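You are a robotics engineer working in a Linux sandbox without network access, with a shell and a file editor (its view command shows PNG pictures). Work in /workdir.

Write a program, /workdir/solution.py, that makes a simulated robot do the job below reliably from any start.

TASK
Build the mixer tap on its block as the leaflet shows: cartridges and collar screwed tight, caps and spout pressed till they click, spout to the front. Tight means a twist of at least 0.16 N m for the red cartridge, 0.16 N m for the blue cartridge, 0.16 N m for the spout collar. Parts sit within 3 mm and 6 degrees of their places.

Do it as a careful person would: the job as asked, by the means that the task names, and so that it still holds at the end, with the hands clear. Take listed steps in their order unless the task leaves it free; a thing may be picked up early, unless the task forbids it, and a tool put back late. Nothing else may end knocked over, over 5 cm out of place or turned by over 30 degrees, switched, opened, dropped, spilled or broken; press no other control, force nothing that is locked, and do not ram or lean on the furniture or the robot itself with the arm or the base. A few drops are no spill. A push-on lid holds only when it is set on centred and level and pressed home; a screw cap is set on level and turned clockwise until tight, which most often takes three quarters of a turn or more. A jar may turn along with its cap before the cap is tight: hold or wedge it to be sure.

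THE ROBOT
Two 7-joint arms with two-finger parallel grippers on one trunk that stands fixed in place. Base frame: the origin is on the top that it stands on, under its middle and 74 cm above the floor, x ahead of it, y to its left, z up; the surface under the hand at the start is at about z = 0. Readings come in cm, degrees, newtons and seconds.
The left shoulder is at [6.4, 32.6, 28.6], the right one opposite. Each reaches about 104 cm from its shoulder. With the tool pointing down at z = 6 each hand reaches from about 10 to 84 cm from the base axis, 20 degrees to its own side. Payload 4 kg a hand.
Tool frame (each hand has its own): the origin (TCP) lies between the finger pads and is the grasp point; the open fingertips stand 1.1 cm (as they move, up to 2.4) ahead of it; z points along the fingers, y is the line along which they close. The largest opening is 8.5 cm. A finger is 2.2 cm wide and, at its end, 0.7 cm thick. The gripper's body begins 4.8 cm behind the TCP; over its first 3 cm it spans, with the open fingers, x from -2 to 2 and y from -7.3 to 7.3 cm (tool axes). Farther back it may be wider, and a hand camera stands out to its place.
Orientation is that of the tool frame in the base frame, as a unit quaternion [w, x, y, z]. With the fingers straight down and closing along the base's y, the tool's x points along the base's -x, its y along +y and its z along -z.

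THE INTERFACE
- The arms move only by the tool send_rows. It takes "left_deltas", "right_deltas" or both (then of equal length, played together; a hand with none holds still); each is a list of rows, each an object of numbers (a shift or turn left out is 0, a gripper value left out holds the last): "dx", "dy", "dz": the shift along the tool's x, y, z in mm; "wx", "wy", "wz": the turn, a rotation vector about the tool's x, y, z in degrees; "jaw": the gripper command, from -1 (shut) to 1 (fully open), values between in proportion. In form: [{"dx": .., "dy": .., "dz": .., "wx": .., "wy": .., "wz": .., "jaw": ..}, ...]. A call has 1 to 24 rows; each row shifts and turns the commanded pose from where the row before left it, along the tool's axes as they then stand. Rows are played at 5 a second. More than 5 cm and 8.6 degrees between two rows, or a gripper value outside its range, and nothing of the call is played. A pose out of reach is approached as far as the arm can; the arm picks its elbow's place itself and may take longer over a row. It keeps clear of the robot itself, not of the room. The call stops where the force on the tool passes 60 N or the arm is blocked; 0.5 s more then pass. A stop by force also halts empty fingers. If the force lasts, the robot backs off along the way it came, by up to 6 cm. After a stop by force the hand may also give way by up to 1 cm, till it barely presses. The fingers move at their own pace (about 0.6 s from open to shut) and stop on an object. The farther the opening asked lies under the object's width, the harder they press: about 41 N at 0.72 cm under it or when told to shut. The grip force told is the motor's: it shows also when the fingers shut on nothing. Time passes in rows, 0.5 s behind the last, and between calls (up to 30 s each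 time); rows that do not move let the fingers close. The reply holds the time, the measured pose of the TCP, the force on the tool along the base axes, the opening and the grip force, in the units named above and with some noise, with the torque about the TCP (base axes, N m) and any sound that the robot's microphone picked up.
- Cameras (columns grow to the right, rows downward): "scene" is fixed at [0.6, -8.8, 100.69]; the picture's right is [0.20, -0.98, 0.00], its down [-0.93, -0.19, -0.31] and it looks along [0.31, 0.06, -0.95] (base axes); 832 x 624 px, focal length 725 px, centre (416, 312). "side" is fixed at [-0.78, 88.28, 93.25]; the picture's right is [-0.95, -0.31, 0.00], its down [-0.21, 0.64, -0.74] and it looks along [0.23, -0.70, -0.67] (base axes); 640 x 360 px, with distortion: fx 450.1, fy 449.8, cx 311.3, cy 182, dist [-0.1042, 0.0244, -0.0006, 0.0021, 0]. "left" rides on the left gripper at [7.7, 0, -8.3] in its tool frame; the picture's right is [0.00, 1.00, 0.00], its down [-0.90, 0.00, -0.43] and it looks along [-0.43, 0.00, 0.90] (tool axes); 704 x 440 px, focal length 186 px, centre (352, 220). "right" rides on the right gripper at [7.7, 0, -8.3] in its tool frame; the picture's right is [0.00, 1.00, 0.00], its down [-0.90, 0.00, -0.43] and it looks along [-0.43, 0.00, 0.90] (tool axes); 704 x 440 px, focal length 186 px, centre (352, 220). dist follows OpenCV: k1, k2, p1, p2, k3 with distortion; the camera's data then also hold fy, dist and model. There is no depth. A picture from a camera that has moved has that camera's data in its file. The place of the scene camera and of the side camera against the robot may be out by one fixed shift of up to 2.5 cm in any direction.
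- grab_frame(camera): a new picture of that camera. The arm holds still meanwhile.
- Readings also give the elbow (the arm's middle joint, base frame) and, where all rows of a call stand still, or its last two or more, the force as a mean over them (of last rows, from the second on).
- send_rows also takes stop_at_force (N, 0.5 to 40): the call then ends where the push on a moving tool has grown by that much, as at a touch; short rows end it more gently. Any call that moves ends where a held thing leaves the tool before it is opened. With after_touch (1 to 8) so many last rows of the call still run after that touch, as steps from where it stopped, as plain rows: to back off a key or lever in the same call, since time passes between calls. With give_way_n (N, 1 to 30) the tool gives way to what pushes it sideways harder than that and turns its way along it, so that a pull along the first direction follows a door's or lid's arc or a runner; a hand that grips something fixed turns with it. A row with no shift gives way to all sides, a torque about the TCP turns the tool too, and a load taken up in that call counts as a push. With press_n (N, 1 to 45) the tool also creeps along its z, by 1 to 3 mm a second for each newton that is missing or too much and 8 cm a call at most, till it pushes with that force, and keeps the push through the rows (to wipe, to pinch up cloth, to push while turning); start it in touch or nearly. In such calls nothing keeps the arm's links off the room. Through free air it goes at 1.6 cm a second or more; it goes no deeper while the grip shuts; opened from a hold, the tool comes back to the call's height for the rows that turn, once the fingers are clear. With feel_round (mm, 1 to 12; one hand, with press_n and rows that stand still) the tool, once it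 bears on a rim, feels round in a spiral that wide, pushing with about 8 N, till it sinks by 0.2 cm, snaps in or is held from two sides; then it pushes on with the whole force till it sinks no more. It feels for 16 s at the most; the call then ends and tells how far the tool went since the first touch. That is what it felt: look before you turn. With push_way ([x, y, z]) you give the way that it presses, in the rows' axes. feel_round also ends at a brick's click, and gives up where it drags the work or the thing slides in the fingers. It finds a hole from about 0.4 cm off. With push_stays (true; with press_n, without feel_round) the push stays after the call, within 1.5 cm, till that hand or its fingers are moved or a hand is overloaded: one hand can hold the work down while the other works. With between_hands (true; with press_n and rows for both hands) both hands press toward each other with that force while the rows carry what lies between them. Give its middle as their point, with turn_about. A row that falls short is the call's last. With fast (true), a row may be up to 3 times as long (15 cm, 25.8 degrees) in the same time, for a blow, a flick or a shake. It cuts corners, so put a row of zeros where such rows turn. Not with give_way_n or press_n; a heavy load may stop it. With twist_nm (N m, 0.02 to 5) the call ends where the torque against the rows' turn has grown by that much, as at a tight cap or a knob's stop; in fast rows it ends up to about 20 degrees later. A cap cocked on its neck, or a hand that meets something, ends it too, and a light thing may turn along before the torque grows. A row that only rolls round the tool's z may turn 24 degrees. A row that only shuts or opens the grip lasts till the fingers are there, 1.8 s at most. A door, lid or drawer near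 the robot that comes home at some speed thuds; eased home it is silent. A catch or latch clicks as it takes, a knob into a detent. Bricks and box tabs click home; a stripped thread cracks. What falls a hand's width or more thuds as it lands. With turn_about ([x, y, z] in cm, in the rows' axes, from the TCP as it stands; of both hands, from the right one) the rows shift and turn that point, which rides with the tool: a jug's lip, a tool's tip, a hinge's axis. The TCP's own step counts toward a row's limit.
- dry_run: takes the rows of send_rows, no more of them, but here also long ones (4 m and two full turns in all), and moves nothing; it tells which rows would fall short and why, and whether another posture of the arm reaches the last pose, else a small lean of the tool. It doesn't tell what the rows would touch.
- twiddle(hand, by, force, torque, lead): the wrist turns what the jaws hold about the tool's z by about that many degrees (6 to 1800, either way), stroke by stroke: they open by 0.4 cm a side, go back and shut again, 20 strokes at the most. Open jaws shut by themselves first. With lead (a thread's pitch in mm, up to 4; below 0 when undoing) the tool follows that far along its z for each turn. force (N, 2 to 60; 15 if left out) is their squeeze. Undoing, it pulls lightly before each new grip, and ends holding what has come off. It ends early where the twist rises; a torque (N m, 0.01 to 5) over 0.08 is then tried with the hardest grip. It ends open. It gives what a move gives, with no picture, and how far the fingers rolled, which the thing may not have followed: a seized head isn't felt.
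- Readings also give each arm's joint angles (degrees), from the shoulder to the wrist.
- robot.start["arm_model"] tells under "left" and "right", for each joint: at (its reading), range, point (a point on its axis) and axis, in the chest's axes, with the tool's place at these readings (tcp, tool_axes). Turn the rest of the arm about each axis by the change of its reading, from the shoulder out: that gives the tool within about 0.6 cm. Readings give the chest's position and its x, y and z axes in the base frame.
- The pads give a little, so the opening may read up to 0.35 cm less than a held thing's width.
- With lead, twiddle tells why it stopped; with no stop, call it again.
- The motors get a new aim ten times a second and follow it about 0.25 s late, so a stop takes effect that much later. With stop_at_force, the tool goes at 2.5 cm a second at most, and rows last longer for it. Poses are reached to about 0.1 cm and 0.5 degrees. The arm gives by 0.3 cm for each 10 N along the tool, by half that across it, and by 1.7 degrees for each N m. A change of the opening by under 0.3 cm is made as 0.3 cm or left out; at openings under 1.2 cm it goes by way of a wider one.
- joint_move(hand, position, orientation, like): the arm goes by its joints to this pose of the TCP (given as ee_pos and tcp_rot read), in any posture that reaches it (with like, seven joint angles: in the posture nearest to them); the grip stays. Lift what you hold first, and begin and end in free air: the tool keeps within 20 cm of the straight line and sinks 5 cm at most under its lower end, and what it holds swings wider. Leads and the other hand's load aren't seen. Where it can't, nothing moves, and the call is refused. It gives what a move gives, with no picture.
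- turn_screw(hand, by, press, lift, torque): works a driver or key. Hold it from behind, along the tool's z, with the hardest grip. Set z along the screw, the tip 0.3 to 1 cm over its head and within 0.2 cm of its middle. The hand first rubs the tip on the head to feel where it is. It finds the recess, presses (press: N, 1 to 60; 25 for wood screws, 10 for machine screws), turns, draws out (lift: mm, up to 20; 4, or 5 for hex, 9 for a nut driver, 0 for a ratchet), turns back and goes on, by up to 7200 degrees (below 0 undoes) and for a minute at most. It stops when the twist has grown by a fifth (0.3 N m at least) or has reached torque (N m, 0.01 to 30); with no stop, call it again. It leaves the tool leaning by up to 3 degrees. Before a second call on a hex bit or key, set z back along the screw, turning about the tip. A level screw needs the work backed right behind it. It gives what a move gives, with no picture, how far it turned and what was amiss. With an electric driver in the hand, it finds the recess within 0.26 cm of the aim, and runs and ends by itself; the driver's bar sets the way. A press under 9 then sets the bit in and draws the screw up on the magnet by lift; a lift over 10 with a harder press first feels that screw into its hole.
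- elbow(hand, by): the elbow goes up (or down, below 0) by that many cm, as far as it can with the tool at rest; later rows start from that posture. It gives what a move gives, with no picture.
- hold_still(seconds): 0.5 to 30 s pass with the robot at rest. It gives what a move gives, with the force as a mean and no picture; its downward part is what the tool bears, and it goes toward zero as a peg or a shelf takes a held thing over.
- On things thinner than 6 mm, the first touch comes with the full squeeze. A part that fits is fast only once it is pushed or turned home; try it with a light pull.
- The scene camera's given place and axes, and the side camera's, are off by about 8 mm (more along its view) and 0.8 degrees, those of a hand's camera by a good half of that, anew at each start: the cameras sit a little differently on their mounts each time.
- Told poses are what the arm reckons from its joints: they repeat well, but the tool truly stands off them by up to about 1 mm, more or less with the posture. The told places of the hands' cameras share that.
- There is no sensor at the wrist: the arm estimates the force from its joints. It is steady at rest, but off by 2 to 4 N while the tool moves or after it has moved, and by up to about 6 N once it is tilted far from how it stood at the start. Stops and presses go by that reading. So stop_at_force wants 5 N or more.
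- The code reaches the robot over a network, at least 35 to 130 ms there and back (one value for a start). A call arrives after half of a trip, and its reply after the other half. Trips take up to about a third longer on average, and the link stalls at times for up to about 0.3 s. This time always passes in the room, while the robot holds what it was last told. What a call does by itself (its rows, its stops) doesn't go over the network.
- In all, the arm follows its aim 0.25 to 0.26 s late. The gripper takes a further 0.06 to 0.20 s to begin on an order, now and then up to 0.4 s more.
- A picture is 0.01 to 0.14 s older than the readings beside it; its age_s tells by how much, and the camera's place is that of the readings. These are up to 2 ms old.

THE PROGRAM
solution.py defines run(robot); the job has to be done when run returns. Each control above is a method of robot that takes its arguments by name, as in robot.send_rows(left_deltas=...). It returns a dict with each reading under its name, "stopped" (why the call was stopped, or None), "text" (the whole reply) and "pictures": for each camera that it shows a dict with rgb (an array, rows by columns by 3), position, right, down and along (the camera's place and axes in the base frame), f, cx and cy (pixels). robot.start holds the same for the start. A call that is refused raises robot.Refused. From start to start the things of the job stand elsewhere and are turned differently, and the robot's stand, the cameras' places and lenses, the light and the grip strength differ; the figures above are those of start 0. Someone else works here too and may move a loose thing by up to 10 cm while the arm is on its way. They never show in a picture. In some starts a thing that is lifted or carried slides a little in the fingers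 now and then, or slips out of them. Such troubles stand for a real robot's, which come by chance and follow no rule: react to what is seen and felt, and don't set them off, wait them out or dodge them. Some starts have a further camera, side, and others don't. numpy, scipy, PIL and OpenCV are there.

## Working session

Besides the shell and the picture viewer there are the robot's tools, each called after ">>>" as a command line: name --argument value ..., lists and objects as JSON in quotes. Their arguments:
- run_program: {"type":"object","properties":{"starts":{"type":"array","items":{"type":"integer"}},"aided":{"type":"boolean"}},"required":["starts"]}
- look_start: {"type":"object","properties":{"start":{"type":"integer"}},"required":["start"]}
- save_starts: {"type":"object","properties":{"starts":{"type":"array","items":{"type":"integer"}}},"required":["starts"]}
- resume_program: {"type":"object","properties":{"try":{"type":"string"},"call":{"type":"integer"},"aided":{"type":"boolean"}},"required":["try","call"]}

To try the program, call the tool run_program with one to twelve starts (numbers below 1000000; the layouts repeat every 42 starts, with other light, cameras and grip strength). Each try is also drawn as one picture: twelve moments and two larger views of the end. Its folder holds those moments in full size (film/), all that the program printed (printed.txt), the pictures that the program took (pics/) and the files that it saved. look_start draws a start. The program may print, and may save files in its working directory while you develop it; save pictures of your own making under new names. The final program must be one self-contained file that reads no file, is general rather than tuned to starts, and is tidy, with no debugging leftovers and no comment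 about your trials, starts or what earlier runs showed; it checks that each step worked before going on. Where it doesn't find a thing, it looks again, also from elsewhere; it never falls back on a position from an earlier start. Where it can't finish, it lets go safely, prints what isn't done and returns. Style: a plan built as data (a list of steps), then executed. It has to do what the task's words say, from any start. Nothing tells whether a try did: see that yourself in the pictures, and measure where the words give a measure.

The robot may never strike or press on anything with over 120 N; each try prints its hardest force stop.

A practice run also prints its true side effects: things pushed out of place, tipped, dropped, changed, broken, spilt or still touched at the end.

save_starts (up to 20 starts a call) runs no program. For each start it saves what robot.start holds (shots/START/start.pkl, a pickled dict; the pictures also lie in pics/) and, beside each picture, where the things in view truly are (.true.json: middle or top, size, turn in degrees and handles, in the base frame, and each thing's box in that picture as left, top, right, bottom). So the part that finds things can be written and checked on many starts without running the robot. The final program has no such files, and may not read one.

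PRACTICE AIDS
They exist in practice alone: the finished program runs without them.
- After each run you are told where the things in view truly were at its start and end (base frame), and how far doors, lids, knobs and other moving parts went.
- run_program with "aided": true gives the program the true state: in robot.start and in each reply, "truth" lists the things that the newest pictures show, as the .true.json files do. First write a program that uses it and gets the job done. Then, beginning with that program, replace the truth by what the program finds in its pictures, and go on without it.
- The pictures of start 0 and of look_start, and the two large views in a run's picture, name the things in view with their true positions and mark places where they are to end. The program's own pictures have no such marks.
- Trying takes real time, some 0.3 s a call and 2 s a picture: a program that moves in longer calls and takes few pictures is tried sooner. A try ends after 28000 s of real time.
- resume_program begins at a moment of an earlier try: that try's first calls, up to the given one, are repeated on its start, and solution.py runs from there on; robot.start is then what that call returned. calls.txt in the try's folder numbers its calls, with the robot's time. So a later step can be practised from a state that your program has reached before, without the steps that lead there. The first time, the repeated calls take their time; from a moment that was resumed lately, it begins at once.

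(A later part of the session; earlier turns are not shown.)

```bash
cd /workdir; cat src/e_arm.py src/f_room.py | head -c 29900
```

```text
# ----------------------------------------------------------------------------------------------
# The arms
# ----------------------------------------------------------------------------------------------

WIDEST, NARROW = 8.5, 1.5
PADS = 1.3 * UP             # the middle of the finger pads, in the tool's frame
GIVE = 0.045                # cm by which the arm gives for each newton


def unhindered(reply):
    if reply["stopped"]:
        raise Trouble(f"a move was stopped: {reply['stopped']}")


class Link:
    """The robot, with its newest readings and the number of clicks that it has heard."""

    def __init__(self, robot):
        self.robot, self.readings, self.clicks = robot, robot.start, 0

    def call(self, control, **arguments):
        try:
            reply = getattr(self.robot, control)(**arguments)
        except self.robot.Refused as refusal:
            raise NoWay(f"{control} was refused: {refusal}")
        if "left_ee_pos" in reply:
            self.readings = reply
        heard = reply["text"].partition("heard")[2]
        self.clicks += ("snap" in heard or "click" in heard) - ("pop" in heard)
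        return reply

    def listen(self):
        """A test of whether something has clicked home from now on, and has not popped out again."""
        before = self.clicks
        return lambda: self.clicks > before


class Arm:
    UPPER, FORE, HAND = 42.07, 31.44, 30.95
    LIMITS = np.array([170, 120, 170, 144.2, 170, 113, 168])

    def __init__(self, link, side):
        self.link, self.side = link, side
        model = link.readings["arm_model"][side]
        self.shoulder = at_height(model["point"][0], 0) + link.readings["chest position"]
        sign = np.sign(model["axis"][0][2])
        self.signs = np.array([sign, 1, -sign, 1, -sign, 1, -sign])
        self.aim = self.pose
        self.mount = self.block = self.load = self.hold = None

    def read(self, name):
        return np.array(self.link.readings[f"{self.side}_{name}"], float)

    @property
    def pose(self):
        return Pose(self.read("ee_pos"), Rotation.from_quat(np.roll(self.read("tcp_rot"), -1)).as_matrix())

    @property
    def opening(self):
        return float(self.read("opening"))

    @property
    def gripping(self):
        return self.read("grasp_force") > 3.5

    @property
    def angles(self):
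        return self.read("joint angles") * self.signs

    def posture(self, pose):
        """The joint angles that reach a pose with the elbow on top, or a little aside where the hand can't roll
        far enough; None if it is out of reach."""
        wrist = pose.p - self.HAND * pose.axis - self.shoulder
        bend = (wrist @ wrist - self.UPPER ** 2 - self.FORE ** 2) / (2 * self.UPPER * self.FORE)
        if abs(bend) > 0.93 or norm(wrist[:2]) < 9:
            return None
        elbow = np.degrees(np.arccos(bend))
        lean = angle_between(wrist, UP) - bearing(self.UPPER * X + self.FORE * heading(elbow))
        for swivel in (0, 18, -18):
            upper = turn(wrist, swivel) @ turn(UP, bearing(wrist)) @ turn(Y, lean)
            angles = np.array([*(ball_joint(upper) if swivel else (bearing(wrist), lean, 0)), elbow,
                               *ball_joint((upper @ turn(Y, elbow)).T @ pose.R @ turn(UP, 180))])
            within = np.abs(angles) < self.LIMITS
            if not within[:6].all() or angles[5] < 8:
                break
            if within[6]:
                return angles
        return None

    def skeleton(self, angles):
        """The elbow, the wrist and the tool's pose for these joint angles."""
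        frames = list(itertools.accumulate((turn((UP, Y)[k % 2], a) for k, a in enumerate(angles)), np.matmul))
        elbow = self.shoulder + self.UPPER * frames[1][:, 2]
        wrist = elbow + self.FORE * frames[3][:, 2]
        return elbow, wrist, Pose(wrist + self.HAND * frames[6][:, 2], frames[6] @ turn(UP, 180))

    def finish(self, reply, goal=None):
        self.aim = self.pose if reply["stopped"] or goal is None or norm(goal.p - self.pose.p) > 0.4 else goal
        if self.load and "left the tool" in (reply["stopped"] or ""):
            raise Trouble(f"the {self.load.kind.name} has slipped")
        return reply

    def swing_to(self, goal, angles=None):
        """Goes by the joints, to end near these angles or else with the elbow on top. A wide swing, which the robot
        would cut short, is made in parts, and so is one that it refuses."""
        angles = self.posture(goal) if angles is None else angles
        midway = (self.angles + angles) / 2
        between = self.skeleton(midway)[2]
        if norm(between.p - (self.pose.p + goal.p) / 2) < 11:
            try:
                return self.finish(self.link.call("joint_move", hand=self.side, position=goal.p.tolist(), like=(angles * self.signs).tolist(),
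                                                  orientation=np.roll(Rotation.from_matrix(goal.R).as_quat(), 1).tolist()), goal)
            except NoWay:
                if np.abs(angles - self.angles).max() < 20:
                    raise
        unhindered(self.swing_to(between, midway))
        return self.swing_to(goal, angles)

    def rows(self, poses):
        rows = []
        for a, b in zip([self.aim, *poses], poses):
            step = a.inverse() @ b
            values = (*(10 * step.p), *np.degrees(cv2.Rodrigues(step.R)[0].ravel()))
            rows.append(dict(zip(("dx", "dy", "dz", "wx", "wy", "wz"), map(float, values))))
        return rows

    def line(self, goal, step=4.5):
        spin = cv2.Rodrigues(goal.R @ self.aim.R.T)[0]
        count = int(max(1, np.ceil(norm(goal.p - self.aim.p) / step), np.ceil(np.degrees(norm(spin.ravel())) / 8.2)))
        return [Pose(self.aim.p + (goal.p - self.aim.p) * t, cv2.Rodrigues(spin * t)[0] @ self.aim.R)
                for t in np.arange(1, count + 1) / count]

    def send(self, rows, goal, **options):
        for k in range(0, len(rows), 24):
            reply = self.link.call("send_rows", **{f"{self.side}_deltas": rows[k:k + 24]}, **options)
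            if reply["stopped"]:
                break
        return self.finish(reply, goal)

    def glide(self, goal, step=4.5, **options):
        """Goes in a straight line."""
        return self.send(self.rows(self.line(goal, step)), goal, **options)

    def home_in(self, goal, within=0.04):
        """Goes in a straight line, and then makes up for what the readings say is still missing sideways."""
        reply = self.glide(goal, 0.5, stop_at_force=14)
        for _ in range(4):
            miss = at_height(goal.p - self.pose.p, 0)
            if reply["stopped"] or norm(miss) < within:
                break
            reply = self.nudge(0.55 * miss)
        return reply

    def nudge(self, by, step=4.5, **options):
        return self.glide(self.aim.shifted(by), step, **options)

    def roll(self, by):
        count = 1 + int(abs(by) / 13)
        return self.send([{"wz": by / count}] * count, self.aim @ level((0, 0), by))

    def rise(self, by):
        """Goes straight up. Fingers that come off a thing they have pressed on may stop the first move."""
        goal = Pose(at_height(self.aim.p, self.pose.p[2] + by), self.aim.R)
        if self.glide(goal, 1.5)["stopped"]:
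            unhindered(self.glide(goal, 1.5))

    def feel(self, goal, step=0.2):
        """Goes gently in a straight line, and tells whether it met something. A touch counts once it repeats."""
        touched = np.full(3, np.inf)
        while self.glide(goal, step, stop_at_force=7)["stopped"]:
            if norm(self.pose.p - goal.p) > norm(touched - goal.p) - 0.12:
                return True
            touched, step = self.pose.p, min(step, 0.2)
        return False

    def feel_down(self, by, step=0.2):
        return self.feel(Pose(at_height(self.aim.p, self.pose.p[2] - by), self.aim.R), step)

    def press(self, force, rows=6, way=-UP, **options):
        reply = self.send([{}] * rows, None, press_n=min(force, 45), push_way=(way @ self.aim.R).tolist(), **options)
        if not reply["stopped"] and force > 45:
            reply = self.send(self.rows([self.aim.shifted(GIVE * (force - 45) * way)]) + [{}] * rows, None)
        if not reply["stopped"]:
            self.aim = self.aim.shifted(GIVE * max(self.read("contact_force")[2], 0) * way)

    def jaws(self, opening):
        self.link.call("send_rows", **{f"{self.side}_deltas": [{"jaw": float(np.clip(2 * opening / WIDEST - 1, -1, 1))}]})

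    def shut_on(self, kind):
        """Fingers that start late get the order twice."""
        for _ in range(2):
            if not self.gripping:
                self.jaws(kind.width - kind.squeeze)

    def look(self):
        picture = self.link.call("grab_frame", camera=self.side)["pictures"][self.side]
        return View(picture, self.pose, self.opening, self.mount)


# ----------------------------------------------------------------------------------------------
# Keeping clear
# ----------------------------------------------------------------------------------------------

EFFORT = np.array([1, 1, 1, 1, 0, 0, 0.4])      # how much a turn of each joint counts
WRIST = np.array([(0, 0, -10, 4.4), (-4, 0, -11, 2.2), (5.5, 0, -11, 2.4), (8.5, 0, -10, 2.6), *((0, 0, z, 4.6) for z in (-14, -18, -22, -26, -31))])


def hand_balls(opening):
    """Balls (x, y, z, radius) that make up the hand and the wrist, in the tool's frame. All but the fingers'
    balls are a little larger than life."""
    half, tip = opening / 2, tip_reach(opening)
    balls = list(WRIST)
    for side in (-1, 1):
        balls += [(x, side * (half + 0.37), tip - 0.37 - 0.7 * k, 0.37) for x in (-0.73, 0, 0.73) for k in range(4)]
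        for x in (-1, 1):
            balls += [(1.05 * x, side * (half + y), tip - 0.05, 0.05) for y in (0.05, 0.7)]
            balls += [(0.6 * x, side * (half + 0.9), tip - z, 0.6) for z in (1.8, 3.0)]
            balls += [(x, side * (half + 1.2), tip - 4.7, 1.1), (0.5 * x, side * (half + 2.3), tip - 5.6, 1.3)]
        balls += [(0, side * (half / 2 + 3.3), -7, 2.3), (5.6, side * 2.6, -14.5, 2.6)]
    return np.array(balls, float)


def load_balls(pieces):
    return np.array([(*piece.frame(z * UP), piece.radius) for piece in pieces
                     for z in np.linspace(piece.low, piece.high, 2 + int((piece.high - piece.low) / 2))])


def carried(balls, pose):
    return np.column_stack([pose(balls[:, :3]), balls[:, 3]])


def arm_balls(arm, angles, hand):
    elbow, wrist, tool = arm.skeleton(angles)
    limbs = np.vstack([np.linspace(arm.shoulder, elbow, 8)[3:], np.linspace(elbow, wrist, 7)[1:]])
    return np.vstack([carried(hand, tool), np.column_stack([limbs, np.full(len(limbs), 5.5)]), [*elbow, 7.5]])


def arm_pieces(arm, angles):
    elbow, wrist, tool = arm.skeleton(angles)
    return [rod(arm.shoulder, elbow, 6.5), rod(elbow, wrist, 6.5), rod(wrist - 5 * tool.axis, tool(2 * UP), 7.3), rod(tool([5, 0, -11]), tool([11, 0, -11]), 5)]


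def gaps(balls, solids):
    """The gap to each solid, for each set of balls in balls[..., ball, 4]."""
    return np.array([(solid.distance(balls[..., :3]) - balls[..., 3]).min(-1) for solid in solids])


def sweep(arm, start, end, hand):
    """The arm's balls at every few degrees of a move by the joints."""
    return np.array([arm_balls(arm, angles, hand) for angles in np.linspace(start, end, 2 + int(np.abs(end - start).max() / 6))])


def hanging(angles):
    """The same posture, but with the wrist bent so that the tool points down."""
    down = -(turn(Y, angles[1]) @ turn(UP, angles[2]) @ turn(Y, angles[3]))[2]
    return np.array([*angles[:4], bearing(down), angle_between(down, UP), angles[6]])


def any_posture(arm, dice):
    """A random posture with the tool hanging at a middling height."""
    while True:
        angles = hanging(dice.uniform(arm.LIMITS * [-1, -1, -1, 0.25, -1, -1, -1], arm.LIMITS))
        if (np.abs(angles) < 0.97 * arm.LIMITS).all() and arm.skeleton(angles)[2].p[2] > 20:
            return angles


def hops_toward(arm, start, target, hand, solids):
    """Postures on the way from one to another, a short move apart, for as long as the arm has room or gains some."""
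    for end in map(hanging, np.linspace(start, target, 2 + int(np.abs((target - start) * EFFORT).max() / 20))[1:]):
        elbow, _, tool = arm.skeleton(end)
        if (np.abs(end) > arm.LIMITS).any() or abs(end[4] - start[4]) > 40 or tool.p[2] < 16 or gaps(carried(hand, tool), [rod(arm.shoulder, elbow, 8)]) < 0:
            return
        room = gaps(sweep(arm, start, end, hand), solids)
        if (room.min(1) < np.minimum(room[:, 0] - 0.3, 2.5)).any() or (room[:, -1] < np.minimum(room[:, 0] + 1, 2.5)).any():
            return
        yield end
        start = end


def hops_to(arm, goals, hand, solids, dice):
    """Postures that lead from the arm's own to one of the goals. Two random trees grow from the ends till they meet."""
    def grow(tree, target):
        path = min(tree, key=lambda path: norm((path[-1] - target) * EFFORT))
        for end in hops_toward(arm, path[-1], target, hand, solids):
            path = path + [end]
            tree.append(path)
        return path

    trees = [[arm.angles]], [[goal] for goal in goals]
    for k in range(8000):
        target = any_posture(arm, dice) if k else goals[0]
        one = grow(trees[k % 2], target)
        other = grow(trees[1 - k % 2], one[-1])
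        if norm(one[-1] - other[-1]) < 1e-6:
            path = (one + other[-2::-1])[::-1 if k % 2 else 1]
            break
    else:
        raise NoWay("the arm can't get to its rest")
    for _ in range(150):
        i, j = np.sort(dice.choice(len(path), 2, replace=False))
        cut = list(hops_toward(arm, path[i], path[j], hand, solids))
        if cut and norm(cut[-1] - path[j]) < 1e-6:
            path[i + 1:j + 1] = cut
    return path[1:]


def fixtures(station, arms):
    """The table, the wall and its ledge, the arms' columns and the robot's mast."""
    room = [Slab((200, 200), -10.0, 0.0), Slab((20, 200), 0.0, 200.0, offset(57)), Slab((20, 200), 66.0, 120.0, offset(34))]
    columns = [Tube(radius, low, high, frame=offset(*arm.shoulder[:2])) for arm in arms for radius, low, high in ((5, 0, 20), (7.5, 20, 34))]
    mast = [Tube(6.0, 0.0, 12.0), Slab((10.5, 3.5), 9.0, 14.0, offset(-1)), rod((0, 0, 12), (-20, 0, 97), 3.0)]
    return placed(room, station) + columns + mast
```

```bash
cd /workdir; cat src/g_bench.py src/g_stock.py | head -c 29900
```

```text
# ----------------------------------------------------------------------------------------------
# The bench: what is known of it, and safe ways to move and look over it
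# ----------------------------------------------------------------------------------------------

CAMERA = np.array([7.7, 0.0, -8.3])
CEILING = 27.0


class Bench:
    def __init__(self, robot):
        self.link = Link(robot)
        self.arms = [Arm(self.link, side) for side in ("left", "right")]
        self.working, self.parts, self.extras, self.blots = [], [], [], []
        self.grips_tried, self.dead_ends = [], []
        self.mats = self.block = self.leaflet = None
        self.dice = np.random.default_rng(0)

    @property
    def loose(self):
        return [part for part in self.parts if not part.held and not part.fitted]

    @property
    def surfaces(self):
        return [replace(MAT, frame=mat) for mat in self.mats] + placed(BODY[:2], self.block)

    @property
    def top(self):
        """The space over the station's stretch of the table."""
        return Slab((32, norm(self.mats[0].p - self.mats[1].p) / 2 + 27), -1.0, 20.0, middle_of(self.mats))

    def floor(self, place):
        return max([0.0] + [slab.high for slab in self.surfaces if slab.distance(at_height(place, slab.high - 0.01)) < 0])

    def solids(self, arm=None, but=None):
        """Everything that is in an arm's way. Another arm that works counts as being at its rest."""
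        solids = fixtures(middle_of(self.mats), self.arms) + self.surfaces[:2] + placed(BODY, self.block) + [self.leaflet] + self.extras
        solids += [piece for part in self.parts if part is not but and not part.held for piece in part.pieces]
        for other in self.arms:
            if arm and other is not arm:
                solids += arm_pieces(other, other.posture(self.resting_pose(other)) if other in self.working else other.angles)
        return solids

    def crowd(self):
        """The space in which a loose part may stand without having been seen there."""
        return [Slab(np.add(MAT.half, 11), 0.0, 6.5, mat) for mat in self.mats]

    def leeway(self):
        return [Slab((8.0, 2.8), 0.0, SPOUT.height, part.pose @ offset(5.2)) for part in self.parts if part.kind is SPOUT and not part.held]

    def hand(self, arm):
        balls = hand_balls(arm.opening)
        return np.vstack([balls, load_balls(placed(arm.load.kind.pieces, arm.hold))]) if arm.load else balls

    def by_distance(self, place):
        return sorted(self.working, key=lambda arm: norm((arm.shoulder - place)[:2]))

    # Moving

    def go(self, arm, goal):
        """Takes the tool to a pose while the other arm rests."""
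        for other in self.working:
            if other is not arm:
                self.rest(other)
        self.travel(arm, goal)

    def crossing(self, arm, start, angles, goal):
        """The lowest poses above a start and a goal between which a move by the joints is clear, or None.
        Only its ends may lie in the leeway beside the spout. It may stay as near to a tall thing as the start is."""
        hand, solids, ways = self.hand(arm), self.solids(arm) + self.crowd(), []
        tall = np.array([solid.corners()[:, 2].max() > 25 for solid in solids])
        slack = tall * np.maximum(1 - gaps(arm_balls(arm, angles, hand), solids), 0)
        for height in np.arange(min(start.p[2], goal.p[2], CEILING), CEILING + 6, 1.5):
            up, over = (Pose(at_height(pose.p, max(height, pose.p[2])), pose.R) for pose in (start, goal))
            first, last = angles if up.p[2] <= start.p[2] + 0.2 else arm.posture(up), arm.posture(over)
            if first is not None and last is not None:
                balls = sweep(arm, first, last, hand)
                steps = np.arange(len(balls))
                allowed = np.maximum(2.5 - 0.7 * np.minimum(steps, steps[::-1]), 0) * (height > 19)
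                beside = [(room + allowed).min() for room in gaps(balls, self.leeway())]
                ways.append((min([*gaps(balls, solids).min(1) + slack, *beside]), up, over))
                if ways[-1][0] > 1.8:
                    break
        gap, up, over = max(ways, key=lambda way: way[0], default=(0, None, None))
        return (up, over, goal) if gap > 0.7 else None

    def route(self, arm, goal):
        """One crossing to the goal, or else two, with the arm drawn in between them."""
        direct = self.crossing(arm, arm.aim, arm.angles, goal)
        if direct:
            return [direct]
        here, there = (bearing(pose.p - arm.shoulder) for pose in (arm.aim, goal))
        vias = [self.resting_pose(arm, away) for away in (there, here, (here + there) / 2)]
        vias += [Pose(at_height(arm.shoulder + 45 * heading(away), 24), pose.R) for away, pose in ((here, arm.aim), (there, goal))]
        for via in (via for via in vias if arm.posture(via) is not None):
            legs = [self.crossing(arm, arm.aim, arm.angles, via), self.crossing(arm, via, arm.posture(via), goal)]
            if all(legs):
                return legs
        self.dead_ends.append(goal)
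        raise NoWay("there is no clear way")

    def travel(self, arm, goal):
        """Takes the tool to a pose in free air: straight up as far as needed, across by the joints, straight down."""
        if arm.posture(goal) is None:
            raise NoWay("the place is out of reach")
        for up, over, end in self.route(arm, goal):
            if up.p[2] > arm.aim.p[2] + 0.2:
                unhindered(arm.glide(up))
            unhindered(arm.swing_to(over))
            if over.p[2] > end.p[2]:
                unhindered(arm.glide(end, 2.0))

    def resting_pose(self, arm, away=None):
        away = np.sign(arm.shoulder[1]) * 55 if away is None else away
        return Pose(at_height(arm.shoulder + 32 * heading(away), 24), tool_axes(away + 180))

    def rest(self, arm):
        goal = self.resting_pose(arm)
        if norm(arm.pose.p - goal.p) > 3:
            self.travel(arm, goal)

    def out_of_the_way(self, arm):
        """Postures in which the whole arm is beside the station, well above the table and off the wall."""
        station, hand, solids = middle_of(self.mats), self.hand(arm), self.solids(arm)
        for angles in (any_posture(arm, self.dice) for _ in range(500)):
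            balls = arm_balls(arm, angles, hand)
            ahead, aside, height = station.inverse()(balls[:, :3]).T
            if np.abs(aside).min() > 60 and ahead.max() < 18 and height.min() > 20 and gaps(balls, solids).min() > 2.5:
                yield angles

    def make_ready(self, arm):
        """Brings an arm that has room to work to its rest; one that stands too near the wall only gets out of the way."""
        works = middle_of(self.mats).inverse()(arm.shoulder)[0] < -10
        goals = [arm.posture(self.resting_pose(arm))] if works else list(self.out_of_the_way(arm))
        arm.jaws(NARROW)
        for angles in hops_to(arm, goals, self.hand(arm), self.solids(arm), self.dice):
            unhindered(arm.swing_to(arm.skeleton(angles)[2], angles))
        self.working += [arm] * bool(works)

    # Looking

    def vantages(self, arm, eye, target, pitches, roll):
        """Clear poses of the tool from which the camera, at this place or little above it, shows the target."""
        hand, solids = self.hand(arm), self.solids(arm) + self.crowd() + self.leeway()
        options = []
        for rise, (rank, pitch), yaw in itertools.product((0, 2, 4, 7, 10, 14), enumerate(pitches), range(0, 360, 20)):
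            axes = tool_axes(yaw, pitch)
            pose = Pose(eye + rise * UP - axes @ CAMERA, axes)
            x, y, z = pose.inverse()(target) - CAMERA
            angles = arm.posture(pose) if pose.p[2] < CEILING and -0.4 < x / z < 0.25 and abs(y) < z else None
            if angles is not None:
                options.append((rise + rank + abs(angles[6] - roll) / 30, pose, angles))
        for _, pose, angles in sorted(options, key=lambda option: option[0]):
            column = np.vstack([carried(hand, pose.shifted(rise * UP)) for rise in np.arange(0, max(20 - pose.p[2], 1), 4)])
            if gaps(np.vstack([column, arm_balls(arm, angles, hand)]), solids).min() > 1.9:
                yield pose

    def look_from(self, arms, eye, target=None, pitches=(0, -15, 15, -30), roll=None):
        """The views, one or none, that the first able arm takes from about this place."""
        target = at_height(eye, 0) if target is None else target
        for arm in arms:
            for pose in itertools.islice(self.vantages(arm, eye, target, pitches, arm.angles[6] if roll is None else roll), 3):
                with suppress(NoWay):
                    self.go(arm, pose)
                    return [arm.look()]
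        return []

    def find_station(self):
        views = [View(self.link.call("grab_frame", camera="scene")["pictures"]["scene"])] + [arm.look() for arm in self.arms]
        _, self.mats = find_mats(views)
        _, self.block = find_block(views, self.mats)
        self.leaflet = leaflet(middle_of(self.mats) @ offset(16), 27)
        self.extras = [Slab((21, 16), 0.0, high, mat) for mat, high in zip(self.mats, (7.5, 19.0))] + [Slab((15, 5), 0.0, 7.5, self.block)]

    def gauge(self, arm):
        """Views the sockets from all sides, to learn how this hand's camera sits and where this arm finds the block."""
        views = self.look_from([arm], at_height(self.block.p, 27), pitches=(15, 0, -15), roll=-130)
        self.block = seek_block(views, self.block, 4, 10)
        self.block = max((self.block, self.block @ level((0, 0), 180)), key=lambda block: label_score(block, views))
        for along, height, roll in ((-7, 19, -140), (0, 23, -90), (4, 21, -35), (7, 19, 35), (0, 20, 90), (-4, 22, 140)):
            eye = self.block([along + self.dice.uniform(-2, 2), 0, height])
            outward = unit(at_height(eye - arm.shoulder, 0))
            views += self.look_from([arm], eye + 4.5 * turn(UP, -roll) @ outward, pitches=(0, -12), roll=roll)
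        arm.mount, self.block = calibrate(views, self.block)
        arm.block = self.block

    def follow_block(self, arm):
        """Finds the block again after it has been moved, and with it the parts that are fitted to it."""
        views = [view for along in (-6, 6) for view in self.look_from([arm], self.block([along, 0, 29]))]
        block = seek_block(views, self.block, 11, 40)
        if agreement(MARKS, block, views) < 0.25:
            raise Lost("the block is not to be seen")
        for part in self.parts:
            if part.fitted:
                part.pose = block @ self.block.inverse() @ part.pose
        self.block = block
        for each in self.working:
            each.block = block


# ----------------------------------------------------------------------------------------------
# Keeping track of the parts
# ----------------------------------------------------------------------------------------------

def around(place, reach):
    return lambda points: norm((points - place)[..., :2]) < reach


def floors_about(bench, place):
    return sorted({bench.floor(place + 3.2 * heading(a)) for a in range(0, 360, 45)})


def backdrop(bench, but=None):
    """The known things that show in a picture or hide something in it."""
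    corners = [rod(low, high, 0.3) for slab in bench.surfaces[:3] for low, high in slab.corners().reshape(4, 2, 3)]
    return [solid for solid in bench.solids(but=but) if isinstance(solid, Tube)] + placed([BODY[1], *LABELS], bench.block) + [bench.leaflet] + corners


def prepare(bench, views, hide_spout=True):
    """Keeps the spout and the edges of the mats and the block from being taken for parts."""
    for view in views:
        for slab in bench.surfaces[:3]:
            view.discount(slab)
        for piece in (piece for part in bench.parts if hide_spout and part.kind is SPOUT and not part.held for piece in part.pieces):
            view.hide(piece.corners(), 3)
    return views


def seen_again(bench, part, views):
    """The part as these views show it, at or right beside its last place."""
    views = best_views(views, part.middle)
    if not views:
        return replace(part, merit=0.0)
    screens = near(backdrop(bench, but=part), part.middle, 12)
    shifts = grid(0.6, 0.1)
    scores = scan(part.kind.pieces, views, part.pose.p[None], part.pose.R[None], shifts, screens)[0]
    return max(settle(part.kind, part.pose.shifted(shifts[scores.argmax()]), views, screens, floors_about(bench, part.middle)),
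               key=lambda found: found.merit, default=replace(part, merit=0.0))


def take_stock(bench, views, area, doubted=lambda points: False):
    """Brings the loose parts in an area of the station up to date. Those at a doubted place are identified afresh."""
    def region(points):
        return area(points) & (bench.top.distance(points) < 0)

    def lacking(parts):
        return [kind for kind in KINDS.values() if kind is not SPOUT for _ in range(kind.count - sum(part.kind is kind for part in parts))]

    views, earlier = prepare(bench, views), []
    for part in bench.loose:
        if part.kind is not SPOUT and region(part.middle) and best_views(views, part.middle):
            again = seen_again(bench, part, views)
            bench.parts.remove(part)
            (bench.parts if again.merit > SURE and not doubted(part.middle) else earlier).append(again)
    for kind, cup in zip((KINDS["red cartridge"], KINDS["blue cartridge"]), bench.extras[1:]):
        if kind in lacking(bench.parts):
            bench.parts += [part for part in [seen_again(bench, Part(kind, cup.frame), views)] if part.merit > SURE]
    wanted = lacking([part for part in bench.parts if part.fitted or part.held or region(part.middle)])
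    missing = lacking([part for part in bench.parts if part.fitted or part.held or part.merit > SURE])
    found = find_parts(views, wanted, missing, earlier, backdrop(bench), region, lambda place: floors_about(bench, place))
    bench.parts = [part for part in bench.parts if part not in bench.loose or part.kind is SPOUT or not any(overlap(part, new) for new in found)] + found
    bench.blots = unexplained(views, backdrop(bench), region) + [place for place in bench.blots if not region(place)]


def find_spout(mat, views):
    """The spout, which stands in a holder near a corner of its mat."""
    pieces, foot, shifts = SPOUT.pieces + [HOLDER], mat(HOLDER_PLACE), grid(0.3, 0.1)
    turns = np.array([mat.R @ turn(UP, spin) for spin in range(0, 360, 4)])
    scores = scan(pieces, views, np.tile(foot, (len(turns), 1)), turns, shifts, spacing=0.3)
    k, cell = np.unravel_index(scores.argmax(), scores.shape)
    poses = [refine(pieces, Pose(start, turns[k]), views, (0.05, 0.05, 0, 0, 0, 3), reaches=(reach, 0.7 * reach, 2, 1.5, 1.2), spacing=0.25)
             for start, reach in itertools.product((foot, foot + shifts[cell]), (2.5, 5))]
    return max((Part(SPOUT, pose, 5 * agreement(SPOUT.pieces, pose, views)) for pose in poses), key=lambda part: part.merit)


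def at_rest(pieces, pose, ground):
    """The pose in which a flat thing comes to lie when it is lowered onto the ground in this level pose."""
    balls = load_balls(placed(pieces, pose))
    points, radii = balls[:, :3] * [1, 1, 0], balls[:, 3]
    heights = [radii]
    for solid in ground:
        top = solid.frame(solid.high * UP)[2]
        beside = np.maximum(solid.distance(points + (top - 0.01) * UP), 0)
        heights.append((beside < 0.7 * radii) * (top + np.sqrt(np.abs(radii ** 2 - beside ** 2))))
    rows = points - at_height(pose.p, -1)
    dx, dy, z = linprog(rows.mean(0), -rows, -np.max(heights, axis=0), bounds=(None, None)).x
    return Pose(at_height(pose.p, z), swing(UP, [-dx, -dy, 1]) @ pose.R)


def find_fallen_spout(places, views, ground):
    """The spout where it lies: first the middle of its arch, near one of these places, and then the way in which its stem points.
    Thinner copies of it stand for the streaks of light along it."""
    def likeliest(shapes, middle, reach, lies, rises=(0,)):
        poses = [at_rest(whole, Pose(middle, turn(UP, yaw) @ turn(X, side)), ground) for yaw, side in lies]
        shifts = np.vstack([grid(reach, 0.12) + rise * UP for rise in rises])
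        scores = sum(scan(pieces, views, np.array([pose.p for pose in poses]), np.array([pose.R for pose in poses]), shifts, spacing=0.4) for pieces in shapes)
        k, cell = np.unravel_index(scores.argmax(), scores.shape)
        return scores.max(), poses[k].shifted(shifts[cell]), lies[k]

    def best(found, count):
        return sorted(found, key=lambda each: -each[0])[:count]

    whole, *thinner = (placed(spout_pieces(radius), offset(*-ARCH)) for radius in (0.92, 0.45, 0.15))
    found = [likeliest([whole[2:]], place, 4, [(yaw, 90) for yaw in range(0, 360, 30)], (-0.8, 0, 0.8)) for place in places]
    found = [likeliest([whole, thinner[0]], pose.p, 1.5, [(yaw, side) for yaw in range(0, 360, 5)]) for _, pose, _ in best(found, 3) for side in (90, -90)]
    for reach in (1.0, 0.4):
        found = [likeliest([whole, *thinner], pose.p + start, reach, [(yaw + by, side) for by in range(-6, 7, 2)])
                 for _, pose, (yaw, side) in best(found, 2) for start in grid(reach, reach)]
    pose = refine(whole, best(found, 1)[0][1], views, (0.1, 0.1, 0.02, 0.2, 0.2, 1), reaches=(2, 1.5, 1))
    return Part(SPOUT, pose @ whole[0].frame, 3 * agreement(whole, pose, views))


def view_mats(bench, wider):
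    spread, height = 1 + 0.45 * wider, (22, 19, 24)[wider]
    return [[view for x, y in ((-11, -7), (0, -7), (11, -7), (11, 7), (0, 7), (-11, 7))
             for view in bench.look_from(bench.by_distance(mat.p), mat([spread * x, spread * y, height]))] for mat in bench.mats]


def by_the_mats(bench, reach):
    return lambda points: np.min([slab.distance(points) for slab in bench.surfaces[:2]], axis=0) < reach


def seek_mat(near, views):
    """The mat's exact pose near a guess."""
    yaws = bearing(near.R[:, 0]) + np.arange(-24, 25, 2)
    scores = rectangle_scores(brightening(views, MAT.high, 0.7), MAT.half, yaws) * around(near.p, 12)(MAP)
    k, *cell = np.unravel_index(scores.argmax(), scores.shape)
    return refine([MAT], level(MAP[tuple(cell)], yaws[k]), views, (1, 1, 0, 0, 0, 2), reaches=(8, 5, 3, 2, 1.5), spacing=0.3)


def survey(bench):
    """Finds the mats exactly, then the spout, and then the other parts."""
    left, right = view_mats(bench, 0)
    if min(len(left), len(right)) < 2:
        raise NoWay("the mats can't be viewed")
    bench.mats = [seek_mat(mat, views) for mat, views in zip(bench.mats, (left, right))]
    bench.leaflet = leaflet(find_leaflet(left + right, middle_of(bench.mats)), 21.6)
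    bench.extras = [replace(HOLDER, frame=bench.mats[1] @ offset(*HOLDER_PLACE)), *(placed([cup], mat)[0] for cup, mat in zip(CUPS, bench.mats))]
    bench.parts = [find_spout(bench.mats[1], right)] + [part for part in bench.parts if part.kind is not SPOUT]
    take_stock(bench, left + right, by_the_mats(bench, 9))


def ring_of_views(bench, place, radius, height, bearings):
    """Views of a place from these sides of it, or from beside them where the spout is in the way."""
    tall = [piece for part in bench.parts if part.kind is SPOUT and norm((part.pose.p - place)[:2]) > 1 for piece in part.pieces]
    patch, views = place + grid(2.5, 1.25), []
    for side in bearings:
        eyes = [at_height(place + radius * heading(side + aside), height) for aside in (0, 25, -25, 50, -50)]
        eye = min(eyes, key=lambda eye: sum(piece.blocks(patch, eye + rise * UP).any() for piece in tall for rise in (0, 7)))
        views += bench.look_from(bench.by_distance(place), eye, place)
    return views


def near_sides(bench, place):
    """Three bearings from which the nearer arm views a place with ease."""
    return bearing(place - bench.by_distance(place)[0].shoulder) + np.array([-100, 0, 100])


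def inspect(bench, place):
    """Looks closely at what lies at a place and round it."""
    views = ring_of_views(bench, at_height(place, 2), 6.5, 16.5, near_sides(bench, place))
    take_stock(bench, views, around(place, 9), around(place, 2.5))
    return views


def pin_down(bench, part, views):
    """Tries every way in which the part may rest. One that does not stand is also viewed from both of its ends."""
    def likeliest(views):
        turns, screens = ways_to_rest(part.kind), near(backdrop(bench, but=part), part.middle, 12)
        found = match_kind(part.kind, [part.middle] * len(turns), turns, 1.0, best_views(views, part.middle), screens, floors_about(bench, part.middle))
        return max(found + [seen_again(bench, part, views)], key=lambda each: each.merit).pose

    part.pose = likeliest(views)
    if part.tilt > 3:
        ends = ring_of_views(bench, part.middle, 5 + part.kind.height, 15, bearing(part.pose.axis) + np.array([0, 180]))
        part.pose = likeliest(views + prepare(bench, ends))
    return part


def look_around(bench, place):
    views = [view for a in (45, 135, 225, 315) for view in bench.look_from(bench.by_distance(place), at_height(place + 10 * heading(a), 22))]
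    take_stock(bench, views, around(place, 16))


def turns_up(bench, kind, place, merit=FAIR):
    """Whether a look round a place finds one more loose part of this kind than was known."""
    def count(merit):
        return sum(part.kind is kind and part.merit > merit for part in bench.loose)

    known = count(0)
    look_around(bench, place)
    return count(merit) > known


def leads(bench, kind):
    """Places at which a part of this kind may lie. When they run out it looks again, from elsewhere and more widely."""
    for wider in range(3):
        if wider:
            take_stock(bench, sum(view_mats(bench, wider), []), by_the_mats(bench, 9 + 9 * wider))
        visited = []
        while len(visited) < 8:
            likely = sorted((part for part in bench.loose if part.kind is kind or part.merit < SURE and part.kind is not SPOUT), key=lambda part: -part.merit)
            places = [part.middle for part in likely if part.kind is kind] + bench.blots[:4] + [part.middle for part in likely[::-1]] + bench.blots
            places = [place for place in places if not any(around(place, 2)(other) for other in visited)]
            if not places:
                break
            visited.append(places[0])
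            yield places[0]


def locate_spout(bench):
    """The spout in its holder, or else where it was laid down or has fallen on its way to the block."""
    def views_of(place, radius, height):
        return prepare(bench, ring_of_views(bench, place, radius, height, near_sides(bench, place) + bench.dice.uniform(-30, 30)), False)

    holder = bench.mats[1](HOLDER_PLACE)
    ground = bench.surfaces + bench.extras + [part.pieces[0] for part in bench.parts if part.kind.pieces is COLLAR]
    places = [part.pose(ARCH) for part in bench.parts if part.kind is SPOUT and part.tilt > 3]
    places += [holder + share * (bench.block.p - holder) for share in (0.4, -0.2, 0.9, 1.4)]
    for place, (radius, aside) in zip(places, itertools.cycle(((9, 0), (14, 45), (14, -45)))):
        spout = find_spout(bench.mats[1], ring_of_views(bench, holder + 9 * UP, radius, 26, near_sides(bench, holder) + aside))
        if spout.merit < FAIR:
            views = views_of(place, 7, 28)
            arch = find_fallen_spout(place + grid(22, 5.5), views, ground).pose(ARCH)
            spout = find_fallen_spout([arch], views + views_of(arch, 9, 22), ground)
        if spout.merit > FAIR:
            bench.parts = [spout] + [part for part in bench.parts if part.kind is not SPOUT]
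            return spout
    raise Lost("the spout is not to be seen")


def locate(bench, kind):
    """A loose part of this kind, seen closely just now."""
    if kind is SPOUT:
        return locate_spout(bench)
    for place in leads(bench, kind):
        def lying_there():
            return [part for part in bench.loose if part.kind is kind and around(place, 4)(part.middle)]

        expected = lying_there()
        views = inspect(bench, place)
        found = [part for part in lying_there() if part not in expected]
        if found:
            return pin_down(bench, max(found, key=lambda part: part.merit), views)
        if expected:
            look_around(bench, place)
    raise Lost(f"no {kind.name} is to be seen")
```

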